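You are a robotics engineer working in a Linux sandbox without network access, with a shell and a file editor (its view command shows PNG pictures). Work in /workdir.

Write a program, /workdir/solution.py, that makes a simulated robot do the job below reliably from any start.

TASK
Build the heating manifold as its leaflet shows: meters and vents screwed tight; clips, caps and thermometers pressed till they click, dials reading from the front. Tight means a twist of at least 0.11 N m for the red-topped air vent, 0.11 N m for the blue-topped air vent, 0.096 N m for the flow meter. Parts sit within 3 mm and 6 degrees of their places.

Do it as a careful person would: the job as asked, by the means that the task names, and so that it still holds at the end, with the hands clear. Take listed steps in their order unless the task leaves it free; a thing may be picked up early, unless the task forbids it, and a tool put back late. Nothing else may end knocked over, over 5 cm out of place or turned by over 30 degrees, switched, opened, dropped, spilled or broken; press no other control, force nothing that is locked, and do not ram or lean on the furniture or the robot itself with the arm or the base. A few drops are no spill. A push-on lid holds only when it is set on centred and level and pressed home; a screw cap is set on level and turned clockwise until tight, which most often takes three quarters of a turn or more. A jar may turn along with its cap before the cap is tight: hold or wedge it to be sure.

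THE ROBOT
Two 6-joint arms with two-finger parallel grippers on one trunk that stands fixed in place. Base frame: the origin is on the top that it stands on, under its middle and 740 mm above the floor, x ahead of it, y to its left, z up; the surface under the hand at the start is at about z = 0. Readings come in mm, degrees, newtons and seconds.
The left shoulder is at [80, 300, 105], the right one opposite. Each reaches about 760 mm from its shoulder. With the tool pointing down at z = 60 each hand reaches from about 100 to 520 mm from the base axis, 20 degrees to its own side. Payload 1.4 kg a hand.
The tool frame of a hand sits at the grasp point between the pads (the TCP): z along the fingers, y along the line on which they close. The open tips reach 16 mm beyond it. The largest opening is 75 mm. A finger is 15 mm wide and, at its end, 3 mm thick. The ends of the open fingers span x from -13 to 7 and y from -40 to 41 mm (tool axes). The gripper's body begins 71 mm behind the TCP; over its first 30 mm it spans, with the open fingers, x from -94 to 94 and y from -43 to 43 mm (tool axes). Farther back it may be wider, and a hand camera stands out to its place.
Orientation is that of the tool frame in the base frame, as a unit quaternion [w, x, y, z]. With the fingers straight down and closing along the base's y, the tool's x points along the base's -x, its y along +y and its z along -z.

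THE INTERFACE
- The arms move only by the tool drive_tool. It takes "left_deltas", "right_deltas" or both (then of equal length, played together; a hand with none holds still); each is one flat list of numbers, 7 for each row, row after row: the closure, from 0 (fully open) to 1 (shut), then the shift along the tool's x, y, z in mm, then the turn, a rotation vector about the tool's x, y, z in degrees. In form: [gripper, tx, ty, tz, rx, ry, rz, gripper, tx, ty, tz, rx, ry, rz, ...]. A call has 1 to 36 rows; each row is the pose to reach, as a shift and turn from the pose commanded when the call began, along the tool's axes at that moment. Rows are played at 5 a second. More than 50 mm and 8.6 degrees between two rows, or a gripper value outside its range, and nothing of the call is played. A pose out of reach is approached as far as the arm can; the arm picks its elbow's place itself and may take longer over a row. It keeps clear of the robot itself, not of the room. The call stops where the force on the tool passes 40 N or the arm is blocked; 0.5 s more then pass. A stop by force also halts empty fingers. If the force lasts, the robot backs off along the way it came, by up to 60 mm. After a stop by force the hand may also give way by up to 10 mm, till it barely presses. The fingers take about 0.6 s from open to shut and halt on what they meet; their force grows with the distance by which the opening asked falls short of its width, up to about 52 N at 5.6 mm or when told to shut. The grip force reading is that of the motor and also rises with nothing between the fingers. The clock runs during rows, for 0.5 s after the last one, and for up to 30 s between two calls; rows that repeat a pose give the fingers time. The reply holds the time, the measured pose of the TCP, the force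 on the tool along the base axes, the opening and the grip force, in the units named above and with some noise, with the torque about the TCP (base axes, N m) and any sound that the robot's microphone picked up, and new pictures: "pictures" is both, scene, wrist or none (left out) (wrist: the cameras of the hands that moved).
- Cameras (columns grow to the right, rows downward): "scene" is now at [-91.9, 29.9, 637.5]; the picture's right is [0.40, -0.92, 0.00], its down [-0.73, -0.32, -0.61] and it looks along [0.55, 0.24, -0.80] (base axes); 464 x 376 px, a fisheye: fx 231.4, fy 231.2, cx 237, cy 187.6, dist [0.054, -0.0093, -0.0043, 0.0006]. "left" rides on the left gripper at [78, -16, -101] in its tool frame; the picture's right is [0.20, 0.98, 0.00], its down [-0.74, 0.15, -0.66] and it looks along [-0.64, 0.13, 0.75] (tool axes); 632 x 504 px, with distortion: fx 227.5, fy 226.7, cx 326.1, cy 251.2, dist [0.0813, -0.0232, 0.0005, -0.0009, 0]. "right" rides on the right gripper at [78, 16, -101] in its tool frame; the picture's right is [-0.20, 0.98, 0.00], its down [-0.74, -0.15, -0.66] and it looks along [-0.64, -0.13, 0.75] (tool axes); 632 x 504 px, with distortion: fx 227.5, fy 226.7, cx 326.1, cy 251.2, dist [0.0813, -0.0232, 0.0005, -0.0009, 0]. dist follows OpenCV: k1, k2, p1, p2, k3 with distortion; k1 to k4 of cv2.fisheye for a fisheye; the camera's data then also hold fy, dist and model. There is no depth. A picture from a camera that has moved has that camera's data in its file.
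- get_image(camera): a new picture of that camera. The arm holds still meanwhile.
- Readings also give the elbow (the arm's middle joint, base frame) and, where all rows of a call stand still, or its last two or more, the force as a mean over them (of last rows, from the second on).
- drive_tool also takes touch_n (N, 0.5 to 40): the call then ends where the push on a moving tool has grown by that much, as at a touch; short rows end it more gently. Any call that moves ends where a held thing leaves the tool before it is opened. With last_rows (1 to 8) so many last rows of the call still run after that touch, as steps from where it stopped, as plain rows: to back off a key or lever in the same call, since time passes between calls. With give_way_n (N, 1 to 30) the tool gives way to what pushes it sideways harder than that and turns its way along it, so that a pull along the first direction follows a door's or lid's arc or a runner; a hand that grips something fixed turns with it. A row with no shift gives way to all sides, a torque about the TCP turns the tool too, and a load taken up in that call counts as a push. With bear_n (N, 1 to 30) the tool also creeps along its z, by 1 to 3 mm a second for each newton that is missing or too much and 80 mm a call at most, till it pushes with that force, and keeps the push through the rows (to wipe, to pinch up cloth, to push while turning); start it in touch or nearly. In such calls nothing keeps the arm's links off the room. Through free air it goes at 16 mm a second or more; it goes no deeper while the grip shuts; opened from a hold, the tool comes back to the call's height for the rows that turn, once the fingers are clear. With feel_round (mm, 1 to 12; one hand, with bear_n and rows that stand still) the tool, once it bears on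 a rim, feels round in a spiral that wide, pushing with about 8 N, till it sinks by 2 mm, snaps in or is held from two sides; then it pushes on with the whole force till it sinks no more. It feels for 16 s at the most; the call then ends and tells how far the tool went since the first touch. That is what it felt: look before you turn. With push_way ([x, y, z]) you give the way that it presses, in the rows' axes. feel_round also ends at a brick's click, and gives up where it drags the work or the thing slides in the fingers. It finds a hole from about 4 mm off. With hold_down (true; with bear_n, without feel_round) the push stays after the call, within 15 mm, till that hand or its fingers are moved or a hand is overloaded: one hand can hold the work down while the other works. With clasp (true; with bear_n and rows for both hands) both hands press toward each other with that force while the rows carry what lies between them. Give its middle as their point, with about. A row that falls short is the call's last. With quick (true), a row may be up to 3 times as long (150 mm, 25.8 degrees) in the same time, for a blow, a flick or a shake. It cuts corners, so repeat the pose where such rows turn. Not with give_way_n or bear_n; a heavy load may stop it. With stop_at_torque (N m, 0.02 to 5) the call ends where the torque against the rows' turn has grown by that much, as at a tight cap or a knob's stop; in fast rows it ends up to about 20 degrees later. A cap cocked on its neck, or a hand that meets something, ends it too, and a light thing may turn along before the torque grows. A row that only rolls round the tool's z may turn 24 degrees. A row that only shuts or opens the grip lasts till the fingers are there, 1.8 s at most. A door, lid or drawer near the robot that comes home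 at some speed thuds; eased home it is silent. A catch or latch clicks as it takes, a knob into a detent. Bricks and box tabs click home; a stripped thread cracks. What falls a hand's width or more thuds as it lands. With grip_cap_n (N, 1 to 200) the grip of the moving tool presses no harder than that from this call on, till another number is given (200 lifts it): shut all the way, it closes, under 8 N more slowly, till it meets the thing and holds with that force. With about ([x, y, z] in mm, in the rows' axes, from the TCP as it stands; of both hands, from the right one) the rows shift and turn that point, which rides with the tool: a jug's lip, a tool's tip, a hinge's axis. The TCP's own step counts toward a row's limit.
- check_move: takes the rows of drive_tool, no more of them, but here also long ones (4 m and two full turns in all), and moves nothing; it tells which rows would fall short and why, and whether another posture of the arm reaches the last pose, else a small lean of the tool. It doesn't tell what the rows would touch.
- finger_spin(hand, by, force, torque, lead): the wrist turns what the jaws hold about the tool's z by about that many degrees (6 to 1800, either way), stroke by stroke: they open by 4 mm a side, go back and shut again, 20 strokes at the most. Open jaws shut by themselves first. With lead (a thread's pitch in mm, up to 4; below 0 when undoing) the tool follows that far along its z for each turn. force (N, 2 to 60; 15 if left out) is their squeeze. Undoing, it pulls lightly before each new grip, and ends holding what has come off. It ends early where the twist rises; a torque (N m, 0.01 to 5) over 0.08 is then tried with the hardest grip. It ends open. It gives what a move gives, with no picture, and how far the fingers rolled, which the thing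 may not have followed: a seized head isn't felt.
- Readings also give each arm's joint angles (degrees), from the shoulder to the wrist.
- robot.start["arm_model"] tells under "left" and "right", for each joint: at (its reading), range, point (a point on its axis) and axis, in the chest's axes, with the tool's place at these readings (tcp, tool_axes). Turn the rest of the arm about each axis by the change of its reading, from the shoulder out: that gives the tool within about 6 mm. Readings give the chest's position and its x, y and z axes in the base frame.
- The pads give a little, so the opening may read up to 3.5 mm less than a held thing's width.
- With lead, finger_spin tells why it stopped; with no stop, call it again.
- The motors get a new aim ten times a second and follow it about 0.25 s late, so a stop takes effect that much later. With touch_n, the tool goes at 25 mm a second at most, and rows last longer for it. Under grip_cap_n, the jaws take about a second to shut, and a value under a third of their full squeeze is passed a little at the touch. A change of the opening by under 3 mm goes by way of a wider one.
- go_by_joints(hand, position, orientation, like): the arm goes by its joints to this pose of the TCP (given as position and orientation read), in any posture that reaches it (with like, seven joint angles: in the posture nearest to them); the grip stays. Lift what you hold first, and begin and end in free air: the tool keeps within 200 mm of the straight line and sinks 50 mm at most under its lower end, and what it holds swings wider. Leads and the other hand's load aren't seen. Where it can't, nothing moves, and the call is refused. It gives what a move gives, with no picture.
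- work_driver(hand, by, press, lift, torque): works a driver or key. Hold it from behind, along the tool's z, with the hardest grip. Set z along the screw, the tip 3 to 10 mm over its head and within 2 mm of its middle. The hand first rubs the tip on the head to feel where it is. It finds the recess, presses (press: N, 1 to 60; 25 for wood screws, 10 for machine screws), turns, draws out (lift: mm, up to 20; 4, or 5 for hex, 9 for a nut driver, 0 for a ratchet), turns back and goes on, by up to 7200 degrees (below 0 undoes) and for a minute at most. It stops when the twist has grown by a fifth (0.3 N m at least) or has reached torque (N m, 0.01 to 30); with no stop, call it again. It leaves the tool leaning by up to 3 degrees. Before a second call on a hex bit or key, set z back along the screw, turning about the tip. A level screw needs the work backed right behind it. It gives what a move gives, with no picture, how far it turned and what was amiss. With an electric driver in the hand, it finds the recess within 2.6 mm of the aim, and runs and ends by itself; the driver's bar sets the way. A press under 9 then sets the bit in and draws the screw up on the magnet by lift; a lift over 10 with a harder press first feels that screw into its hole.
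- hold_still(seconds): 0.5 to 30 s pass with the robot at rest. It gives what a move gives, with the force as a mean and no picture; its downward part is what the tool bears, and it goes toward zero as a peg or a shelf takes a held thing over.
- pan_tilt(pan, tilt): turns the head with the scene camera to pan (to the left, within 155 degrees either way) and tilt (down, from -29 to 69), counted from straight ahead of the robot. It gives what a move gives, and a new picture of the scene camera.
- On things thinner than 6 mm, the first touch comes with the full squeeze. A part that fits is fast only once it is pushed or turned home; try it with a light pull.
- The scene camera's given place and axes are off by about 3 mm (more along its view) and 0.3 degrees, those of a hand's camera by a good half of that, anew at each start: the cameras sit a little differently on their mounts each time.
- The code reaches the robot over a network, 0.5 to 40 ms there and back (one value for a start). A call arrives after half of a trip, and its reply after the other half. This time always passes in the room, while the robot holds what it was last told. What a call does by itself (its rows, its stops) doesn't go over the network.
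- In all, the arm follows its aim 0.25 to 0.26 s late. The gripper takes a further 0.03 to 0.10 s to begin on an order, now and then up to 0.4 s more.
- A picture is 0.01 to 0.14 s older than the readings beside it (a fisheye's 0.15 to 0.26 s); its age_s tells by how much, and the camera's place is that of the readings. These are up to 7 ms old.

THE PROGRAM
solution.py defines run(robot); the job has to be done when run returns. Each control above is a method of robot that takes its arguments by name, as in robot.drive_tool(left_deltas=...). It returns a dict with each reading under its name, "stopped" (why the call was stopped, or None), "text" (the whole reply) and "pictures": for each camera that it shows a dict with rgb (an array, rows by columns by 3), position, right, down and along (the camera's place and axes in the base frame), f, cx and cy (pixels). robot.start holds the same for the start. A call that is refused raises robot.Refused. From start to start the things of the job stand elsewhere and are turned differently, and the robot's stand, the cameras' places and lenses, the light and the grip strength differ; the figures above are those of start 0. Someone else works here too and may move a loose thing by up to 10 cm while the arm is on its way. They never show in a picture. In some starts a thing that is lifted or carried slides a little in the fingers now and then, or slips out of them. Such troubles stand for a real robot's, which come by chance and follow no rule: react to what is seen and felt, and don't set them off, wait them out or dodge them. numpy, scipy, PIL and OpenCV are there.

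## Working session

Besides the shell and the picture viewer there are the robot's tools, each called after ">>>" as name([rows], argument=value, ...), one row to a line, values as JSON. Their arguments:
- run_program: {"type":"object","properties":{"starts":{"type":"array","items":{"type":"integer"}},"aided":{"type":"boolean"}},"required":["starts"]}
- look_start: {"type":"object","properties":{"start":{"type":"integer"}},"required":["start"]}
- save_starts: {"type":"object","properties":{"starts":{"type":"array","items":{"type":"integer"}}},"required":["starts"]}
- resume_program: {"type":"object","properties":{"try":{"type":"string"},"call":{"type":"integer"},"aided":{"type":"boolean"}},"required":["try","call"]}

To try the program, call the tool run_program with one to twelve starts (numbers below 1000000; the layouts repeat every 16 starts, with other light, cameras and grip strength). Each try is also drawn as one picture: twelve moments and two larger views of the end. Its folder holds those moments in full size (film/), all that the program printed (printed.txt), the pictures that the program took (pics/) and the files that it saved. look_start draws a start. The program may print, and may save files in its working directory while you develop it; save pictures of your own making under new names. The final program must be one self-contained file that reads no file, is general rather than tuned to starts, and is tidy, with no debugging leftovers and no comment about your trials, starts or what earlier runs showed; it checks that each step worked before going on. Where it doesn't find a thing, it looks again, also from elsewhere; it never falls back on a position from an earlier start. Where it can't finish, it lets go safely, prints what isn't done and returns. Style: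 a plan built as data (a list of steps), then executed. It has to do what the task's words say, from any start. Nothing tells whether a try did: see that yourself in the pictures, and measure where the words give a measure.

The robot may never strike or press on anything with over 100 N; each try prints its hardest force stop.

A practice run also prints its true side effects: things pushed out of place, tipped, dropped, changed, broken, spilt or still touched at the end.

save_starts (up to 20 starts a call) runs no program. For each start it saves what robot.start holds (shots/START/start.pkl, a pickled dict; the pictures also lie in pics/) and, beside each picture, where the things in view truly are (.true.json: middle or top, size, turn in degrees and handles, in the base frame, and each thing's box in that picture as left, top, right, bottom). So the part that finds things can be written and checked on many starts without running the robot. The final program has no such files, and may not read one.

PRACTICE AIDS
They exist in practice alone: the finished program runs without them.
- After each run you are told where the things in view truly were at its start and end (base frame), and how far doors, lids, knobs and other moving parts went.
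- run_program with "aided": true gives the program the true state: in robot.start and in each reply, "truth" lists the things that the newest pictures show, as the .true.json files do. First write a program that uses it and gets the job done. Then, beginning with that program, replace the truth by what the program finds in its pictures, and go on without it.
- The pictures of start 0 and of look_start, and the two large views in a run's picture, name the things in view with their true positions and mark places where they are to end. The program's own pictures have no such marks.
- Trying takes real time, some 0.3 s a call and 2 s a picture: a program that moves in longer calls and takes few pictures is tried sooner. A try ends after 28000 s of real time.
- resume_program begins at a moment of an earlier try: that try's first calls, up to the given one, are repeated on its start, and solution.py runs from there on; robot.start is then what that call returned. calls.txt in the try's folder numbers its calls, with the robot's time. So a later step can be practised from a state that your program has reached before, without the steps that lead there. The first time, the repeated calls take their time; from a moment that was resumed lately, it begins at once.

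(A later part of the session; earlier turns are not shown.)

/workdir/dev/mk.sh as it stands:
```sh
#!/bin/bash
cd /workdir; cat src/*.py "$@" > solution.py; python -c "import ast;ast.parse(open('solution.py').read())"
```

```bash
cd /workdir; cat src/60_arm.py src/65_world.py src/35_kinds.py
```

```text
# ---------------------------------------------------------------------------
# Moving an arm
# ---------------------------------------------------------------------------

FULL_OPENING = 75.0


def between(start, end, stride, turn=8.0):
    """Poses on the straight way from start to end, at most stride mm and turn degrees apart."""
    twist = twist_to(start, end)
    count = int(max(norm(twist[:3]) / stride, norm(twist[3:]) / turn)) + 1
    return [moved(start, twist * (i + 1) / count) for i in range(count)]


class Arm:
    """One arm. Paths are lists of joint readings; poses are where the tool truly is."""

    STICK = np.array([0.18, 0.4, 0.35, 0.25, 0.15, 0.3])
    DRAG = np.array([0.1, 0.2, 0.25, 0.25, 0.1, 0.15])
    SPRINGS = np.array([80, 80, 80, 10, 10, 10]) * RAD

    def __init__(self, robot, side, estimate):
        self.robot, self.side, self.sign = robot, side, 1 if side == "left" else -1
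        self.model = ArmModel(robot.start, side, estimate)
        self.kin = self.model.kin
        self.opening, self.heard = FULL_OPENING, ""
        self.held, self.grip, self.in_hand = None, None, np.eye(4)
        self.parking = pose((130, 550 * self.sign, 200), rot(EZ * 75 * self.sign) @ rot(-EY * 20) @ DOWN)
        self.note(robot.start)
        self.aim = self.angles

    @property
    def pose(self):
        return self.model.tool_pose(self.angles)

    @property
    def parked(self):
        return norm(twist_to(self.pose, self.parking)[:3]) < 30

    def note(self, reply):
        self.angles = self.kin.exact(read_pose(reply, self.side))
        self.width = reply[self.side + "_gripper_width"]
        self.reply, self.heard = reply, self.heard + " " + str(reply.get("heard", ""))

    def send(self, aims, **options):
        """Plays a row for each aim, and more where they lie far apart. Tells whether all were played."""
        frames = [self.kin.forward(aim)[0] for aim in [self.aim, *aims]]
        rows = [frame for a, b in zip(frames, frames[1:]) for frame in between(a, b, 49, 8.5)]
        closure, origin = float(np.clip(1 - self.opening / FULL_OPENING, 0, 1)), frames[0]
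        for first in range(0, len(rows), 36):
            steps = inv(origin) @ np.array(rows[first:first + 36])
            deltas = [float(x) for step in steps for x in (closure, *step[:3, 3], *rotvec(step[:3, :3]))]
            self.note(self.robot.drive_tool(**{self.side + "_deltas": deltas}, **options))
            if self.reply["stopped"] or "out of reach" in self.reply["text"]:
                self.aim = self.angles
                return False
            origin = origin @ steps[-1]
        self.aim = aims[-1]
        return True

    def led(self, path):
        """The aims for a path: each joint's aim runs ahead by what its friction holds back."""
        aims, last = [], self.angles
        for angles in path:
            moving = abs(angles - last) > 0.25
            self.model.sense = np.where(moving, np.sign(angles - last), self.model.sense)
            last = np.where(moving, angles, last)
            aims.append(angles + self.DRAG * self.model.sense * (last != self.angles))
        return aims

    def paced(self, corners, stride=42.0, turn=7.2):
        """A path through these joint readings, in rows that ease in and out."""
        corners = [self.angles, *corners]
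        fine = np.vstack([np.linspace(a, b, 12, endpoint=False) for a, b in zip(corners, corners[1:])] + corners[-1:])
        poses = [self.kin.forward(angles)[0] for angles in fine]
        steps = np.array([twist_to(a, b) for a, b in zip(poses, poses[1:])])
        marks = np.r_[0, np.cumsum(np.maximum(norm(steps[:, :3]) / stride, norm(steps[:, 3:]) / turn) + 1e-6)]
        count = int(np.ceil(marks[-1] + 1))
        speeds = np.minimum(1, 0.5 * np.minimum(np.arange(count) + 1, count - np.arange(count)))
        wanted = np.cumsum(speeds) / speeds.sum() * marks[-1]
        return list(np.stack([np.interp(wanted, marks, joint) for joint in fine.T], 1))

    def follow(self, path, rest=1, **options):
        """Follows a path; tells whether it got to the end."""
        return self.send(self.led(path + path[-1:] * rest), **options)

    def arrive(self, path):
        """Follows a path and shakes the joints free at its end, so that they come to rest at their aims."""
        done = self.send(self.led(path) + [path[-1] + self.STICK * k for k in (2, -1.8, 1.5, -1.2, 0.9, -0.5, 0, 0)])
        self.aim = self.angles
        return done

    def line(self, goal, stride=15.0, start=None):
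        return [self.model.angles_for(frame) for frame in between(self.pose if start is None else start, goal, stride, 6)]

    def come_down(self, goal, height, within):
        """Comes straight down on a pose from this height, and once or twice more if it ends beside it."""
        aim = goal
        for _ in range(3):
            above = raised(aim, height)
            self.follow(self.line(above) + self.line(aim, max(2.5, height / 4), above), 0)
            error = twist_to(self.pose, goal)
            trace("came", error)
            if norm(error[:3] * [1, 1, 0.3]) < within:
                break
            aim, height = moved(aim, 0.7 * error), 6

    def pushing(self, angles, point, force):
        """By how much the aims must lie beyond these readings for the tool to push with this force."""
        _, points, axes = self.kin.forward(angles)
        return (np.cross(axes, point - points) @ force) / 1000 / self.SPRINGS

    def open_to(self, opening, **options):
        self.opening = opening
        self.send([self.aim] * 2, **options)

    def ease(self):
        """Stops pressing on what it touches."""
        self.send([(self.aim + self.angles) / 2, self.angles])

    def withdraw(self, rise):
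        """Goes straight up, and then on to where the hand is clear and has a view of the place."""
        above = raised(self.pose, rise)
        return self.follow(self.line(above, 7) + self.line(withdrawn(self, above, 0), 20, above))

    def bodies(self):
        fingers = [Body(FINGER_SHAPES[s], self.pose @ pose(EY * s * self.width / 2), True) for s in (-1, 1)]
        return fingers + [Body(PALM_SHAPE, self.pose, True)]

    def links(self):
        points = self.kin.forward(self.angles + self.model.slack(self.angles))[1]
        joints = [self.kin.base, *points[1:4], apply(self.pose, (-44, 0, -150))]
        return [Body([Lathe([(0, -40, HAND), (50, -40, HAND), (50, norm(b - a) + 30, HAND), (0, norm(b - a) + 30, HAND)],
                            a, unit(b - a))], np.eye(4)) for a, b in zip(joints, joints[1:])]

    def camera_pose(self):
        return self.model.camera_pose(self.angles)

    def camera_jacobian(self):
        return self.model.camera_jacobian(self.angles)

    def picture(self):
        return Picture(self.robot.get_image(camera=self.side)["pictures"][self.side])


class Head:
    """The scene camera."""

    def __init__(self, estimate):
        self.estimate, self.error = estimate, estimate.add(np.zeros(6), [3, 3, 4, 0.3, 0.3, 0.3])
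        self.given = np.eye(4)

    def take(self, reply):
        picture = Picture(reply["pictures"]["scene"])
        self.given = picture.given
        return picture

    def camera_pose(self):
        return moved(self.given, self.estimate.mean[self.error])

    def camera_jacobian(self):
        return np.eye(len(self.estimate.mean))[self.error]


# ---------------------------------------------------------------------------
# What is where, and how much room there is around it
# ---------------------------------------------------------------------------

PLANAR = np.eye(6)[:, [0, 1, 5]]
CELL, CORNER, CELLS = 2.0, np.array([-240.0, -900.0]), (560, 930)
GRID = np.stack(np.meshgrid(*[np.arange(n) * CELL + c for n, c in zip(CELLS, CORNER)], indexing="ij"), -1)
MARGINS = np.array([1, 2, 4, 6, 9, 13, 18, 24])


def level_pose(x, y, z, yaw):
    return pose((x, y, z), rot(EZ * yaw))


def cells_of(points):
    cells = np.clip(np.rint((points[..., :2] - CORNER) / CELL).astype(int), 0, np.array(CELLS) - 1)
    return cells[..., 0], cells[..., 1]


class Thing(Body):
    """A part, the plate or a tray. One that serves as a landmark has its place in the estimate."""

    def __init__(self, shape, frame, kind=None, holes=()):
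        super().__init__(shape, frame)
        self.kind, self.holes = kind, holes
        self.index, self.fitted, self.relief = None, False, (None, None)

    @property
    def middle(self):
        return apply(self.pose, self.kind.middle)

    @property
    def upright(self):
        return self.pose[2, 2] > 0.95

    @property
    def spun(self):
        """Whether its outline stays the same as it turns about the vertical."""
        return (self.kind.round or self.kind in DIALS) and abs(self.pose[2, 2]) > 0.95

    def place(self):
        return np.r_[self.pose[:2, 3], heading(self.pose[:, 0])]

    def tops(self):
        """The cells that it covers and its height over them."""
        if self.relief[0] is None or abs(apply(self.relief[0], np.eye(3) * 150) - apply(self.pose, np.eye(3) * 150)).max() > 0.5:
            outline = self.edges(EZ * 1e4)[0]
            xs, ys = [np.arange(cell.min(), cell.max() + 1) for cell in cells_of(outline)]
            grid = np.stack(np.meshgrid(xs, ys, indexing="ij"), -1).reshape(-1, 2)
            eye = np.r_[outline.mean(0)[:2], 1e5]
            rays = unit(np.c_[grid * CELL + CORNER, np.zeros(len(grid))] - eye)
            depth = cast([self], eye, rays)[0]
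            hit = np.isfinite(depth)
            self.relief = self.pose, (grid[hit, 0], grid[hit, 1], eye[2] + depth[hit] * rays[hit, 2])
        return self.relief[1]


class Room:
    """A map of heights, swollen by each of the margins."""

    def __init__(self, heights):
        self.heights = heights
        layers = []
        for margin in MARGINS:
            kernel = cv2.getStructuringElement(cv2.MORPH_ELLIPSE, (2 * int(margin / CELL) + 1,) * 2)
            layers.append(cv2.dilate(heights, kernel) + np.float32(margin))
        self.layers = np.stack(layers, -1)

    def around(self, points):
        """The margin that each point keeps."""
        return np.r_[0, MARGINS][(points[..., 2:] > self.layers[cells_of(points)]).sum(-1)]


class World:
    """The things on the table."""

    def __init__(self):
        self.estimate = Estimate()
        self.plate, self.trays, self.parts, self.searching = None, [], [], True
        self.clutter = np.float32(np.where(GRID[..., 0] > 500, 400, 0))
        self.misses, self.lost, self.last_seen = [], set(), None
        self.bare, self.field = np.zeros(CELLS, bool), np.zeros(CELLS, bool)

    @property
    def things(self):
        return [thing for thing in [self.plate, *self.trays, *self.parts] if thing and not thing.held]

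    def missing(self):
        return [kind for kind in KINDS if sum(part.kind is kind for part in self.parts) < kind.count]

    def lose(self, part, in_vain=False):
        """Forgets where a part is."""
        self.parts.remove(part)
        self.lost.add(part.kind)
        self.last_seen = part.middle
        self.misses += [part] * in_vain

    def askew(self, kind):
        """Whether such a part may lie across other things, as a bar that has fallen."""
        return kind in BARS and kind in self.lost

    def missed(self, part):
        """How often such a part was gone for in vain at this place."""
        near = [miss for miss in self.misses if miss.kind is part.kind and norm(miss.middle - part.middle) < 20]
        return sum(part.kind in BARS or miss.upright == part.upright and norm(miss.middle - part.middle) < 8 for miss in near)

    def room(self, without=()):
        """The room for the arms. During a search, a part may stand anywhere."""
        return Room(np.maximum(self.heights(without), np.float32(70 * self.searching)))

    def heights(self, without=(), clutter=True):
        heights = self.clutter * clutter
        for thing in self.things:
            if thing not in without:
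                x, y, z = thing.tops()
                heights[x, y] = np.maximum(heights[x, y], z)
        return heights

    def mark(self, thing, spread):
        """Makes a landmark of a thing, known to within this spread of x, y and yaw."""
        if thing.index is None:
            thing.index = self.estimate.add(thing.place(), spread)
        self.estimate.reset(thing.index, thing.place(), spread)

    def sync(self):
        for thing in self.things:
            if thing.index is not None:
                x, y, yaw = self.estimate.mean[thing.index]
                thing.pose = level_pose(x, y, thing.pose[2, 3], yaw)

    def locate(self, picture, camera, hand=()):
        """Lays the landmarks on the picture, and learns from that where they and the camera are."""
        estimate = self.estimate
        marks = [thing for thing in self.things if thing.index is not None]
        others = [thing for thing in self.things if thing.index is None] + list(hand)
        picture.pose = camera.camera_pose()

        def jacobian():
            return np.vstack([camera.camera_jacobian()] + [np.eye(len(estimate.mean))[m.index] for m in marks])

        cov = jacobian() @ estimate.cov @ jacobian().T * 2 + 1e-6 * np.eye(6 + 3 * len(marks))
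        bounds = [0, *range(6, len(cov) + 1, 3)]
        roots = [np.linalg.cholesky(cov[a:b, a:b]) for a, b in zip(bounds, bounds[1:])]
        state, gained, support, weight = fit(picture, marks, others, roots[0], [PLANAR @ r for r in roots[1:]])
        good = support @ weight > max(25, 0.3 * weight.sum())
        if good:
            root = block_diag(*roots)
            beyond = root @ (np.linalg.solve(gained + 1e-4 * np.eye(len(state)), gained @ state + state) - state)
            eye, places = picture.pose, [m.place() for m in marks]

            def measure():
                errors = [wrap(place - estimate.mean[m.index]) for place, m in zip(places, marks)]
                return jacobian(), np.concatenate([twist_to(camera.camera_pose(), eye), *errors]) + beyond

            estimate.update(measure, np.linalg.inv(root).T @ gained @ np.linalg.inv(root) / 4)
        self.sync()
        picture.pose = camera.camera_pose()
        return good

    def measure(self, picture, part, spread, hand):
        """Fits a part to the picture within a spread, and tells how well its edges were met."""
        others = [thing for thing in self.things if thing is not part] + hand
        support = fit(picture, [part], others, None, [spread])[2][0]
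        if part.kind in DIALS and angle_between(picture.pose[:3, 3] - part.middle, part.pose[:3, 2]) < 65:
            part.pose = part.pose @ about_z(dial_spin(picture, part))
        return support

    def sight(self, picture, part, spread, hand):
        """The same for a part that rests on something, which is level unless the picture tells otherwise."""
        turning = 0 if part.spun else spread * 40 / part.kind.radius
        fits = [(self.measure(picture, part, PLANAR * [spread, spread, turning], hand), part.pose)]
        for scale in (1, 3) if self.askew(part.kind) else ():
            axes = np.array([part.pose[:3, 0], unit(np.cross(EZ, part.pose[:3, 0])), EZ])
            free = np.c_[np.eye(6, 3) * [2, 2, 3], screws(part.middle, axes, part.pose[:3, 3]) * [3, 1.3, 0.5]]
            fits.append((self.measure(picture, part, free * scale, hand) - 0.015 * scale, part.pose))
        support, part.pose = max(fits, key=lambda one: one[0])
        return support


# ---------------------------------------------------------------------------
# Kinds of parts: how each may rest and be gripped
# ---------------------------------------------------------------------------

TILTS = np.arange(-105, 106, 7.5)
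SIDEWAYS = np.array([-105, -90, -75, 60, 75, 90, 105])


def about_z(angle):
    return pose(axes=rot(EZ * angle))


def resting(height, turn=(0, 0, 0), middle=0.0):
    """A part's pose over a point of a level surface; the point of its axis at middle is at that height."""
    return pose(EZ * height, rot(turn)) @ pose(-EZ * middle)


class Grip:
    """A way to hold a part: the fingertips at a point of it, turned about its axis and tilted."""

    def __init__(self, point, width, turn, tilt, depth, cost):
        self.point, self.width, self.tilt, self.depth = np.array(point, float), width, tilt, depth
        self.frame = pose(point, turn @ rot(-EY * tilt) @ DOWN) @ pose(-EZ * depth)
        self.cost = cost + ((tilt - 12) / 25) ** 2


def grips(point, width, spins=(0,), tilts=TILTS, depth=8.0, cost=0.0, roll=0):
    return [Grip(point, width, rot(EX * roll) @ rot(EZ * spin), tilt, depth, cost) for spin in spins for tilt in tilts]


def shallow_grips(point, width):
    """Grips for a lying part whose fingertips keep well off the table."""
    return grips(point, width, tilts=SIDEWAYS, depth=12, cost=2)


class Kind:
    """A kind of part, of which the kit has count. It looks the same at so many turns about its z, sinks so far
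    into a tray's hole, and is spotted by its signs: a point of it for each telling material. It is plainly
    there where a picture shows the share plain of its edges."""

    def __init__(self, name, count, shape, turns, signs, holds, rests=(), sink=0.0, load=0.0, plain=0.52):
        self.name, self.count, self.shape, self.signs = name, count, shape, signs
        self.grips, self.sink, self.load, self.plain = holds, sink, load, plain
        self.turns = np.array([about_z(360 * i / turns) for i in range(turns)])
        self.round = turns > 2
        self.rests = [np.eye(4), *rests]
        self.outline = Body(shape, np.eye(4)).edges(EZ * 1e3)[0]
        self.middle = (self.outline.min(0) + self.outline.max(0)) / 2
        self.radius = norm(self.outline - self.middle).max()
        self.hull = self.outline[np.unique(np.round(self.outline / 5), axis=0, return_index=True)[1]]


def bar_kind(name, colour, port_top, port_width):
    """A bar is held by its sides. A lying one is shifted by its middle outlet and port, and stood up by that port."""
    holds = grips((0, 0, 36), 32, (0, 180), np.arange(-15, 23, 7.5), 3)
    for side in (-1, 1):
        for depth in (9, 17):
            holds += grips((0, 0, port_top / 2), port_top, (0, 180), (-15, 0, 15, 30), depth, depth / 4, 90 * side)
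        holds += grips((0, -3.5 * side, port_top - 2), port_width, (-90 * side,), (45, 52.5), 13.5, cost=45)
    rests = [resting(16.5, (90 * side, 0, 0), 35) for side in (-1, 1)]
    return Kind(name, 1, bar_shape(colour), 1, {colour: (-143, 0, 38)}, holds, rests, 12, load=0.5, plain=0.38)


def vent_kind(name, colour):
    holds = grips((0, 0, 37), 27) + grips((0, 0, 44), 27, cost=0.5) + shallow_grips((0, 0, 37), 27)
    signs = {colour: (0, 0, 53), BRASS: (0, 0, 32)}
    return Kind(name, 1, vent_shape(colour), 24, signs, holds, [resting(13.9, (0, 90, 0), 30)], 8)


def dial_kind(name, colour):
    holds = grips((0, 0, 27), 40, np.arange(0, 360, 15), np.arange(-45, 61, 15))
    return Kind(name, 1, dial_shape(colour), 1, {colour: (0, 0, 28)}, holds, sink=12)


RED_BAR, BLUE_BAR = bar_kind("red bar", RED, 61, 24), bar_kind("blue bar", BLUE, 66, 25)
RED_VENT, BLUE_VENT = vent_kind("red vent", RED), vent_kind("blue vent", BLUE)
RED_DIAL, BLUE_DIAL = dial_kind("red thermometer", RED), dial_kind("blue thermometer", BLUE)
CLIP = Kind("clip", 4, clip_shape(), 2, {BLACK: (0, 0, 35)},
            grips((0, 0, 33), 45, depth=3) + grips((0, 0, 42), 45, cost=1) + grips((0, 20, 36), 18, (90, 270), cost=6),
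            [resting(22.4, (90, 0, 0), 25), resting(9, (0, 90, 0), 25), resting(24.8, (180, 0, 0), 25)])
METER = Kind("flow meter", 3, METER_SHAPE, 24, {RED: (0, 0, 21)},
             grips((0, 0, 21), 21, depth=9) + grips((0, 0, 42), 13, cost=1.5) + shallow_grips((0, 0, 21), 21),
             [resting(10.7, (0, 95, 0), 27.4)], 8)
INSERT = Kind("valve insert", 3, INSERT_SHAPE, 24, {BRASS: (0, 0, 15)}, grips((0, 0, 18), 19, depth=12),
              [resting(9.5, (0, 81, 0), 11.3)], 11.3)
CAP = Kind("valve cap", 3, CAP_SHAPE, 24, {BLUE: (0, 0, 17)},
           grips((0, 0, 17), 32, depth=9) + shallow_grips((0, 0, 17), 32),
           [resting(16, (0, 90, 0), 15), resting(15, (180, 0, 0), 15)])
BARS, VENTS, DIALS = [RED_BAR, BLUE_BAR], [RED_VENT, BLUE_VENT], [RED_DIAL, BLUE_DIAL]
KINDS = [*BARS, CLIP, METER, INSERT, CAP, *VENTS, *DIALS]
```

```bash
cd /workdir; cat src/70_finding.py; cat dev/dbg.py dev/aid.py dev/full.py dev/drop.py
```

```text
# ---------------------------------------------------------------------------
# Finding the plate, the trays, the clutter and the parts
# ---------------------------------------------------------------------------


def from_above(view, layer, z):
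    """A layer of a view's pixels laid on the cells at this height, and which of the cells it shows."""
    points = np.dstack([GRID[::2, ::2], np.full(GRID[::2, ::2].shape[:2], z)])
    pixels = view.picture.project(points)
    rays = unit(points - view.eye)
    shown = view.picture.inside(pixels) & (rays[..., 2] < -0.35) & (rays @ view.picture.pose[:3, 2] > 0.4)
    pixels = pixels.astype(np.float32)
    shown &= cv2.remap(np.uint8(view.masked), pixels, None, cv2.INTER_NEAREST) == 0
    maps = [cv2.remap(np.float32(layer), pixels, None, cv2.INTER_LINEAR) * shown, np.float32(shown)]
    return [cv2.warpAffine(m, np.eye(2, 3) * 2, CELLS[::-1]) for m in maps]


def find_board(views, material, size, z, allowed):
    """The pose of a rectangle of this material on the table, with its middle in an allowed cell."""
    evidence = sum(from_above(view, np.clip(view.likes[material] - view.likes[TABLE], -SURE, SURE), z)[0]
                   for view in views)
    local = np.stack(np.mgrid[-110:111, -110:111], -1) * CELL
    best = -np.inf, None
    for yaw in np.arange(-36, 37, 1.5):
        beyond = (abs(local @ rot(EZ * yaw)[:2, :2]) - np.array(size) / 2).max(-1)
        kernel = np.float32(np.where(beyond > 0, -1.0 * (beyond < 16), np.where(beyond > -16, 1, 0.3)))
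        scores = np.where(allowed, cv2.filter2D(evidence, -1, kernel), -np.inf)
        cell = np.unravel_index(scores.argmax(), CELLS)
        best = max(best, (scores[cell], level_pose(*GRID[cell], 0, yaw)), key=lambda found: found[0])
    return best[1]


def find_kit(world, views):
    """Finds the plate ahead of the robot, the bars' tray on its left and the small parts' tray on its right."""
    x, y = GRID.transpose(2, 0, 1)
    ahead = (x > 140) & (x < 560)
    world.plate = Thing(PLATE_SHAPE, find_board(views, SLATE, PLATE_SIZE, PLATE_TOP, ahead & (abs(y) < 450)))
    for side, (size, holes) in zip((1, -1), TRAYS):
        beside = ahead & (abs(y - world.plate.pose[1, 3] - side * 340) < 120)
        frame = find_board(views, WOOD, size, TRAY_TOP, beside)
        world.trays.append(Thing(tray_shape(*size, holes), frame, holes=holes))
    for thing in world.things:
        world.mark(thing, [8, 8, 2.5])


def disc(radius):
    return cv2.getStructuringElement(cv2.MORPH_ELLIPSE, (2 * int(radius / CELL) + 1,) * 2)


def map_clutter(world, views):
    """Whatever is neither bare table nor the kit, nor as small as a part, is kept clear of."""
    for view in views:
        table = cv2.medianBlur(np.uint8(view.likes[TABLE] > view.likes[1:].max(0)), 5)
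        world.bare |= from_above(view, table, 0)[0] > 0.5
    world.bare |= cv2.dilate(np.uint8(world.heights(clutter=False) > 0), disc(6)) > 0
    bare = cv2.morphologyEx(np.uint8(world.bare), cv2.MORPH_OPEN, disc(4))
    bare = cv2.morphologyEx(bare, cv2.MORPH_CLOSE, disc(22)) > 0
    x, y = apply(inv(world.plate.pose), np.dstack([GRID, np.zeros(CELLS)]))[..., :2].transpose(2, 0, 1)
    heap = np.minimum(50 + 1.5 * CELL * cv2.distanceTransform(np.uint8(~bare), cv2.DIST_L2, 3), 100)
    leaflet = 3 * (x - np.maximum.accumulate(np.where(bare, x, 0))) * (x > 100) * (abs(y) < 290)
    wall = 400 * (GRID[..., 0] > np.percentile(GRID[bare][:, 0], 99))
    world.clutter = np.float32(np.max([heap, np.minimum(leaflet, 400), wall], 0) * ~bare)
    for place, radius, height in (((0, 0), 55, 600), ((60, 300), 60, 160), ((60, -300), 60, 160)):
        world.clutter[norm(GRID - place) < radius] = height
    islands = cv2.connectedComponents(cv2.morphologyEx(np.uint8(world.clutter > 0), cv2.MORPH_OPEN, disc(50)))[1]
    world.field = ~np.isin(islands, islands[0, 0]) & (world.clutter <= 100)


def poses_of(kind):
    """The ways in which a part may rest, each at some turns about the vertical."""
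    yaws = np.arange(0, 180 if kind is CLIP else 360, min(30, 900 / kind.radius))
    return [about_z(yaw) @ rest for rest in kind.rests for yaw in ([0] if Thing((), rest, kind).spun else yaws)]


def lattice(reach, step):
    line = np.arange(-reach, reach + 0.01, step)
    return np.array([(x, y, 0) for x in line for y in line])


COARSE, MEDIUM, FINE = lattice(21, 3), lattice(10, 2), lattice(3, 1)


@dataclass(eq=False)
class Guess:
    """A part that may rest at this level, and how much of the views it would explain."""

    gain: float = -np.inf
    part: Thing = None
    level: float = 0.0
    support: float = 0.0
    merit: float = 0.0


def best_of(guesses):
    return max(guesses, key=lambda guess: guess.gain, default=Guess())


def redness(vent, views):
    """How much better these views show a vent with a red top than with a blue one."""
    red, blue = [sum(view.gains(Thing(kind.shape, vent.pose, kind))[0, 0] for view in views) for kind in VENTS]
    return red - blue


class Search:
    """Explains the odd patches in some views by parts that rest on the table, the trays or the plate."""

    def __init__(self, world):
        self.world, self.views, self.fresh, self.doubtful, self.demand = world, [], [], [], 1.0
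        self.holes = np.array([apply(tray.pose, (x, y, 0)) for tray in world.trays for x, y, _ in tray.holes])
        self.ground = np.zeros(CELLS)

    def add(self, views):
        """Takes in new views and looks in them for the parts that are missing: plain ones first, then doubtful ones."""
        world = self.world
        self.ground = np.where(world.field, 0.0, -1.0)
        for board, top in [(world.plate, PLATE_TOP)] + [(tray, TRAY_TOP) for tray in world.trays]:
            self.ground[board.tops()[:2]] = top
        for view in views:
            view.reset(world.things, cv2.erode(np.uint8(world.field), disc(4)) > 0)
        self.views, self.fresh = self.views + views, views
        sunk = [Guess(0, Thing(INSERT.shape, pose(hole + EZ * (TRAY_TOP - INSERT.sink)), INSERT), TRAY_TOP - INSERT.sink)
                for hole in self.holes]
        for among in (BARS, KINDS[2:]):
            for material in (RED, BLUE, BLACK, BRASS):
                for view, pixel in itertools.islice(self.signs(material), 30):
                    kinds = [kind for kind in self.wanted() if kind in among and material in kind.signs]
                    if not kinds:
                        break
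                    self.judge([guess for kind in kinds for guess in self.explain(view, pixel, material, kind)], 0.25)
            again = [guess for guess in self.doubtful + sunk if guess.part.kind in among]
            self.doubtful = [guess for guess in self.doubtful if guess.part.kind not in among]
            for guess in sorted(again, key=lambda guess: -guess.merit):
                if guess.part.kind in self.wanted():
                    self.judge([self.polish(guess, self.clearest(guess.part))])

    def wanted(self):
        """The kinds to look for. A lying vent may hide its top, so of two loose ones either may be the red one."""
        missing = self.world.missing()
        either = set(VENTS) & set(missing) and not any(part.fitted for part in self.world.parts if part.kind in VENTS)
        return [kind for kind in KINDS if kind in missing or kind in VENTS and either]

    def signs(self, material):
        """Odd patches in the fresh views, the largest first, and no more than three for one place."""
        patches = [(radius, view, pixel) for view in self.fresh for pixel, radius in zip(*view.patches(material))]
        rays = []
        for radius, view, pixel in sorted(patches, key=lambda patch: -patch[0]):
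            ray = np.vstack([view.picture.on_level(pixel, z) for z in range(10, 71, 6)])
            plausible = 1.5 < radius / view.scale(ray[3]) < 25 and view.odd(material, *pixel)
            if plausible and sum(norm(ray - other).min() < 9 for other in rays) < 3:
                rays.append(ray)
                yield view, pixel

    def clearest(self, part):
        """The views that show a part from nearest by."""
        points = apply(part.pose, part.kind.middle + np.outer((-110, 0, 110) if part.kind in BARS else 0, EX))
        scales = [sum(map(view.shows, points)) for view in self.views]
        return [self.views[i] for i in np.argsort(scales)[:-5:-1] if scales[i]]

    def shifted(self, part, level, views, shifts):
        """The best of some shifts of a part, among those at which something bears it at this level."""
        places = (part.pose[:3, 3] if part.upright else part.middle) + shifts
        if self.world.askew(part.kind):
            shifts = shifts[self.ground[cells_of(places)] >= 0]
        elif level in (0, PLATE_TOP, TRAY_TOP):
            shifts = shifts[self.ground[cells_of(places)] == level]
        else:
            shifts = shifts[norm((places[:, None] - self.holes)[..., :2]).min(1) < 2.5]
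        if not len(shifts) or not views:
            return Guess()
        gains = sum(view.gains(part, shifts)[0] for view in views) * (0.9 + 0.1 * part.pose[2, 2])
        return Guess(gains.max(), Thing(part.shape, moved(part.pose, shifts[gains.argmax()]), part.kind), level)

    def explain(self, view, pixel, material, kind):
        """The best guesses at a part of this kind whose sign is at this pixel."""
        tries = {}
        for frame in poses_of(kind):
            sign = apply(frame, kind.signs[material])
            for level in {0, PLATE_TOP, TRAY_TOP, TRAY_TOP - kind.sink * (frame[2, 2] > 0.95)}:
                part = Thing(kind.shape, moved(frame, view.picture.on_level(pixel, level + sign[2])[0] - sign), kind)
                guess = self.shifted(part, level, [view], COARSE)
                facing = frame[:2, 0] > 0 if kind in BARS else [abs(frame[2, 2]) < 0.95 and frame[0, 2] > 0]
                ways = (level, *frame[2, :3].round(), *facing)
                tries[ways] = best_of([guess, tries.get(ways, Guess())])
        tries = sorted((guess for guess in tries.values() if guess.gain > 0), key=lambda guess: -guess.gain)
        tries = tries[:4] + [guess for guess in tries[4:] if guess.part.upright][:2]
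        views = self.clearest(tries[0].part) if tries else []
        return [self.polish(guess, self.clearest(guess.part) if kind in BARS else views) for guess in tries]

    def polish(self, guess, views):
        best = self.shifted(guess.part, guess.level, views, MEDIUM)
        for step in (1, 0.4, 0) if best.part and not best.part.spun else (0,) * bool(best.part):
            part = best.part
            for yaw in np.unique([-step, step]) * min(12, 400 / part.kind.radius):
                frame = pose(part.middle) @ about_z(yaw) @ pose(-part.middle) @ part.pose
                best = best_of([best, self.shifted(Thing(part.shape, frame, part.kind), best.level, views, FINE)])
        return best

    def overlap(self, part, others):
        """The share of a part that would reach into other parts."""
        x, y, _ = part.tops()
        taken = np.zeros(CELLS, bool)
        for other in others:
            taken[other.tops()[:2]] = True
        return taken[x, y].sum() / max(len(x), 1)

    def assess(self, guess):
        """Rates a guess by how far its colours and, from near enough, its outline are confirmed."""
        part, views = guess.part, self.clearest(guess.part)
        gains = np.array([view.gains(part)[:, 0] for view in views] + [(0, 30)])
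        share = gains[:, 0].sum() / gains[:, 1].sum()
        if share < 0.22 or self.overlap(part, self.world.parts) > 0.25:
            return
        fits = [(0, part.pose)]
        for i in np.argsort(-gains[:-1, 1])[:2]:
            if views[i].scale(part.middle) > 0.45:
                part.pose = fits[0][1]
                fits.append((self.world.sight(views[i].picture, part, 1.5, views[i].robot), part.pose))
        guess.support, part.pose = max(fits, key=lambda one: one[0])
        if guess.support > 0.2 or len(fits) == 1:
            guess.merit = max(share + guess.support - 0.22 * self.world.missed(part), 0.1)
        trace("offer", part, (self.demand, share), guess.support)

    def judge(self, guesses, extra=0.0):
        """Takes the best of some guesses into the world, or keeps it as doubtful. A part most likely stands upright."""
        best = best_of(guesses)
        guesses = [guess for guess in guesses if guess.gain > max(0.6 * best.gain, 0)]
        upright = best_of([guess for guess in guesses if guess.part.upright and guess.part.kind is best.part.kind])
        guesses = [guess for guess in dict.fromkeys([best, upright]) if guess.gain > 0]
        for guess in guesses:
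            self.assess(guess)
        bonus = 1 if not guesses or self.world.askew(best.part.kind) else 1.15
        best = max(guesses, key=lambda guess: guess.merit * (bonus if guess is upright else 1), default=best)
        if best.support > 0.38 * self.demand and best.merit > self.demand + extra:
            self.accept(best.part)
        elif best.merit:
            rivals = [old for old in self.doubtful if norm(best.part.middle - old.part.middle) < 10]
            self.doubtful = [old for old in self.doubtful if old not in rivals]
            self.doubtful.append(max([best, *rivals], key=lambda one: one.merit))

    def accept(self, part):
        """Adds a part to the world, in place of any that were mistaken for pieces of it."""
        world = self.world
        for other in world.parts[:]:
            if part.kind in BARS and not world.askew(part.kind) and self.overlap(other, [part]) > 0.15:
                world.parts.remove(other)
                self.fresh = self.views
        world.parts.append(part)
        vents = [vent for vent in world.parts if vent.kind in VENTS and not vent.fitted]
        if part in vents and len(vents) == 2:
            for vent, kind in zip(sorted(vents, key=lambda vent: -redness(vent, self.clearest(vent))), VENTS):
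                vent.kind, vent.shape = kind, kind.shape
        for view in self.views:
            view.draw(part)

    def interest(self, overview):
        """How much a closer look is worth at each cell: where the overview is odd or blind, and at doubtful parts."""
        odd = cv2.medianBlur(np.uint8((overview.best - overview.expected > 20) & ~overview.taken), 3)
        odd, shown = from_above(overview, odd, 12)
        interest = cv2.dilate(odd, disc(10)) + 0.1 * (1.1 - shown)
        for guess in self.doubtful:
            interest += 3 * (norm(GRID - guess.part.middle[:2]) < 16)
        return interest * (self.ground >= 0) * (GRID[..., 0] > 0)
import pickle, os, sys, time, io, glob
np.set_printoptions(suppress=True,precision=2,linewidth=200)
class Tap:
    def __init__(s,r,n=0):
        s.r=r;s.start=r.start;s.Refused=r.Refused;s.n=n;s.log=[];s.truth={};s.t=0;s.pics=0
        s.see(r.start)
    def see(s,r):
        if 'time' in r: s.t=r['time']
        if r.get('truth'): s.last_truth=r['truth']
    def __getattr__(s,name):
        if name in ("last_truth","G"): raise AttributeError(name)
        f=getattr(s.r,name)
        def call(**k):
            r=f(**k);s.n+=1;s.see(r)
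            s.log.append((s.n,name,k,{a:b for a,b in r.items() if a!='pictures'}))
            extra=[l for l in r['text'].split('\n') if l and not any(l.startswith(p) for p in ('time','left_','right_','chest','head pan','left joints','right joints','truth','stop','heard: snap'))]
            if (extra or r['stopped']) and name not in('get_image','pan_tilt'): trace('  #',(r['stopped'] or '').replace('; the commanded pose is now the measured one','')[:110],' / '.join(extra)[:160])
            return r
        return call
TAP=[None];TR=open('trace.txt','w')
def trace(*a):
    def f(x):
        if isinstance(x,(float,np.floating)): return '%.2f'%x
        if isinstance(x,np.ndarray): return '['+' '.join('%.1f'%v for v in x.ravel())+']'
        return str(x)
    print(TAP[0].n if TAP[0] else '',*map(f,a),file=TR,flush=True)
_G=globals()
def _statics():
    d={}
    for k in KINDS:
        d['k'+k.name]=k;d['s'+k.name]=k.shape
        for i,g in enumerate(k.grips): d['g%s%d'%(k.name,i)]=g
    for n,v in list(_G.items()):
        if isinstance(v,type) and v.__module__==Thing.__module__: d['c'+n]=v
    for i,st in enumerate(PLAN): d['step%d'%i]=st
    d['plate']=PLATE_SHAPE;d['robot']=TAP[0]
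    for s in (-1,1): d['f%d'%s]=FINGER_SHAPES[s]
    d['palm']=PALM_SHAPE
    return d
def _blank(c): return c.__new__(c)
def dump(o,path):
    ids={id(v):k for k,v in _statics().items() if v is not None};ids[id(_blank)]='blank'
    class P(pickle.Pickler):
        def persistent_id(s,x): return ids.get(id(x))
    P(open(path,'wb')).dump(o)
def undump(path):
    d=_statics()
    class U(pickle.Unpickler):
        def persistent_load(s,k): return d[k]
    import gzip
    return U((gzip.open if path.endswith('.gz') else open)(path,'rb')).load()
def checkpoint(H):
    import gzip,shutil
    dump(H,'state.tmp')
    with open('state.tmp','rb') as a,gzip.open('state_%d.pkl.gz'%TAP[0].n,'wb',1) as b: shutil.copyfileobj(a,b)
    os.remove('state.tmp');trace('checkpoint')
def save_log():
    pickle.dump(TAP[0].log,open('log.pkl','wb'))
def snap(name,pic,bodies,others=()):
    os.makedirs('snaps',exist_ok=True)
    import copy
    p=copy.copy(pic);p.smooth=None
    dump((p,[(b.shape,b.pose,b.held) for b in bodies],[(b.shape,b.pose,b.held) for b in others]),'snaps/%04d_%s.pkl'%(TAP[0].n,name))
def survey_truth(start):
    d=glob.glob('/workdir/runs/00[89]_start%d'%(start%16))[0];L=pickle.load(open(d+'/log.pkl','rb'));st=pickle.load(open(d+'/start.pkl','rb'))
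    U=[]
    for r in [st]+L:
        for t in r.get('truth',[]):
            if not any(u['name']==t['name'] and norm(np.array(u['centre'])-t['centre'])<9 for u in U): U.append(t)
    return U
def start_number(): return int(os.getcwd().split('start')[-1])
def keep_views(search):
    if os.environ.get('NOKEEP'): return
    os.makedirs('views',exist_ok=True)
    import copy
    out=[]
    for v in search.views:
        p=copy.copy(v.picture);p.smooth=None;out.append((p,[(b.shape,b.pose,b.held) for b in v.robot]))
    W=search.world
    dump((out,W),'views/%04d.pkl'%TAP[0].n)
_trace=trace
def trace(*a):
    if a and a[0]=='offer':
        if a[3]>.3 and (a[3]<.55 or a[2][1]<.5): _trace('   offer',a[1].kind.name,a[1].middle.round(),'' if a[1].upright else 'lying',a[2][1],a[3],'ACC' if a[3]+a[2][1]>a[2][0] else '')
    else: _trace(*a)
def true_error(H,part,seat):
    """truth of the nearest like thing, relative to the seat (in the true plate's frame)"""
    T=TAP[0]
    if not hasattr(T,'last_truth') or 'last_truth' not in T.__dict__: return ''
    if 'G' not in T.__dict__:
        m=np.array([t['centre'] for t in survey_truth(start_number()) if t['name']=='flow meter'])
        T.G=H.world.plate.pose@inv(level_pose(m[0,0]-65,m[:,1].max()+217,0,0))
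    key={'thermometer':'thermometer'}.get(part.kind.name.split()[-1],part.kind.name.split()[-1])
    c=[t for t in T.last_truth if key in t['name'] and norm(apply(T.G,t['centre'])-part.middle)<30]
    if not c: return 'T?'
    t=c[0];p=apply(T.G,t['centre'])-apply(seat,part.kind.middle*[1,1,0])
    return 'T[%.0f %.0f %.0f yaw %.0f tilt %s]'%(p[0],p[1],t.get('foot_top_z',[t['centre'][2]])[0]-seat[2,3],wrap(t['yaw']+heading(T.G[:,0])-heading(seat[:,0])),t.get('tilt'))
TRUE_KINDS={'red-ended manifold bar':RED_BAR,'blue-ended manifold bar':BLUE_BAR,'valve insert':INSERT,'bar clip':CLIP,'flow meter':METER,'valve cap':CAP,'red-topped air vent':RED_VENT,'blue-topped air vent':BLUE_VENT}
LY=[]
def true_world(W,U):
    m=np.array([t['centre'] for t in U if t['name']=='flow meter']);px,py=m[0,0]-65,m[:,1].max()+217
    bb=[t for t in U if 'manifold' in t['name'] and 40<t['centre'][2]<44][-1];LT=level_pose(*bb['centre'][:2],0,bb['yaw'])@pose((1.4,-80 if 'red' in bb['name'] else 0,0))
    W.plate=Thing(PLATE_SHAPE,level_pose(px,py,0,0));W.mark(W.plate,[.01]*3)
    W.trays=[Thing(tray_shape(300,230,BAR_HOLES),LT,holes=BAR_HOLES),Thing(tray_shape(280,250,PART_HOLES),level_pose(px+30,py-310,0,0),holes=PART_HOLES)]
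    for t in W.trays: W.mark(t,[3,3,1])
    for k,x in ((RED_DIAL,50),(BLUE_DIAL,-50)): W.parts.append(Thing(k.shape,LT@level_pose(x,-78,5,-90),k))
    for t in U:
        k=TRUE_KINDS.get(t['name'])
        if not k: continue
        if t.get('tilt'):
            T=level_pose(*t['centre'][:2],0,t['yaw'])@k.rests[1];LY.append(t)
        else:
            T=level_pose(*t['centre'][:2],t['foot_top_z'][0],t['yaw'])
            if 'manifold' in t['name']: T=T@pose((1.4,0,0))
        W.parts.append(Thing(k.shape,T,k))
    X,Y=np.meshgrid(*[np.arange(n)*CELL+c for n,c in zip(CELLS,CORNER)],indexing='ij')
    C=W.clutter
    C[(X>px+185)&(Y>py-210)&(Y<py+222)]=400;C[X>715]=400;C[(X>320)&(Y<py-485)]=100
    C[np.hypot(X,Y)<45]=600
    for s in (-1,1): C[np.hypot(X-60,Y-300*s)<60]=160
_run=run
_co=Fitter.carry_out
def _carry(self,step):
    trace('####',PLAN.index(step),step,'t=%d'%TAP[0].t)
    _co(self,step);checkpoint(self)
Fitter.carry_out=_carry
def run(robot):
    TAP[0]=Tap(robot)
    try: _run(TAP[0])
    except Exception:
        import traceback;trace('CRASH',traceback.format_exc());raise
    finally:
        import resource;trace('END t=%d cpu=%d mem=%d'%(TAP[0].t,time.process_time(),resource.getrusage(0).ru_maxrss//1024));save_log()
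# dev only: lets a bar fall on purpose somewhere on its way, then runs the first two steps
_rng=np.random.default_rng(start_number());_which=BARS[start_number()%2];_state={'done':False}
_travel=Scout.travel
def _droptravel(self,arm,goal,then=None):
    if arm.held and arm.held.kind is _which and not _state['done']:
        _state['done']=True
        path=arm.paced(free_way(arm,self.world.room(),arm.model.angles_for(goal))[0])
        k=int(_rng.integers(3,max(4,int(len(path)*.75))));aims=arm.led(path[:k+3])
        arm.send(aims[:k]);arm.opening=45;arm.send(aims[k:]);arm.open_to(0)
        trace('DROPPED',k,len(path),arm.pose[:3,3],[(t['centre'],t['yaw'],t.get('tilt')) for t in TAP[0].last_truth if _which.name.split()[0] in t['name'] and 'manifold' in t['name']])
        raise Trouble('dropped')
    _travel(self,arm,goal,then)
Scout.travel=_droptravel
del PLAN[2:]
_fin=Fitter.finish
def _finish(self):
    _fin(self);self.overview();trace("DIALS",[(t["centre"],t.get("tilt")) for t in TAP[0].last_truth if "thermo" in t["name"]])
Fitter.finish=_finish
ATTEMPTS=6
```

```bash
cd /workdir; df -h /workdir | tail -1; du -sh runs; dev/mk.sh dev/dbg.py dev/full.py; cat dev/st.py; grep -n "survey_truth\|/workdir" solution.py
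```

```text
/dev/vda        252G   12G   70G  15% /
9.7G	runs
import sys,glob,re,numpy as np,collections
np.set_printoptions(suppress=True,precision=2,linewidth=170)
D=collections.defaultdict(list)
def nums(s): return [float(x) for x in re.findall(r'-?\d+\.?\d*',s)]
for a in sys.argv[1:]:
  for f in sorted(glob.glob('/workdir/runs/%s/trace.txt'%a)):
    kind=step=None;last=None;nsp=0;turned=False
    for l in open(f):
        w=l.split()
        if len(w)<2: continue
        if w[1]=='####': step=' '.join(l.split(' on the')[0].split()[-1:]);turned=False
        if w[1]=='==': kind=l.split('[')[0].split()[-1];nsp=0
        body=l.split(w[1],1)[1].split('T[')[0]
        if w[1]=='spot': D['spot%d'%min(nsp,1),kind].append(nums(body)[:1]);nsp+=1
        if w[1]=='shut': D['width',kind].append(nums(body)[:1])
        if w[1]=='gauge': D['gauge',kind].append([max(nums(body.split(']')[0]))/10]+list(np.abs(nums(body.split(']')[1]))))
        if w[1]=='confirm':
            n=nums(body);D['conf'+'T'*turned,step].append([n[0],np.hypot(n[1],n[2]),n[3],np.hypot(n[4],n[5]),n[6]])
        if w[1]=='press': n=nums(body);D['press'+('S' if 'snap' in l else ''),step].append([n[0],np.hypot(n[1],n[2]),n[3]])
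        if w[1]=='sink' and w[2]=='1': D['stall',step].append([nums(body)[3]])
        if w[1]=='turning': D['span',step].append(nums(body));turned=True
        if w[1]=='turn':
            n=nums(body)
            if w[4]=='False': D['idle',step].append([n[2],np.hypot(n[3],n[4])])
            elif last and last[4]=='True' : D['test',step].append([n[0],n[1],n[2]])
        last=w if w[1]=='turn' else (last if w[1]=='#' else None)
for k in sorted(D):
    v=np.array(D[k]);print('%-7s %-11s n=%3d'%(*k,len(v)),'min',v.min(0),'med',np.median(v,0),'max',v.max(0))
2517:def survey_truth(start):
2518:    d=glob.glob('/workdir/runs/00[89]_start%d'%(start%16))[0];L=pickle.load(open(d+'/log.pkl','rb'));st=pickle.load(open(d+'/start.pkl','rb'))
2544:        m=np.array([t['centre'] for t in survey_truth(start_number()) if t['name']=='flow meter'])
```

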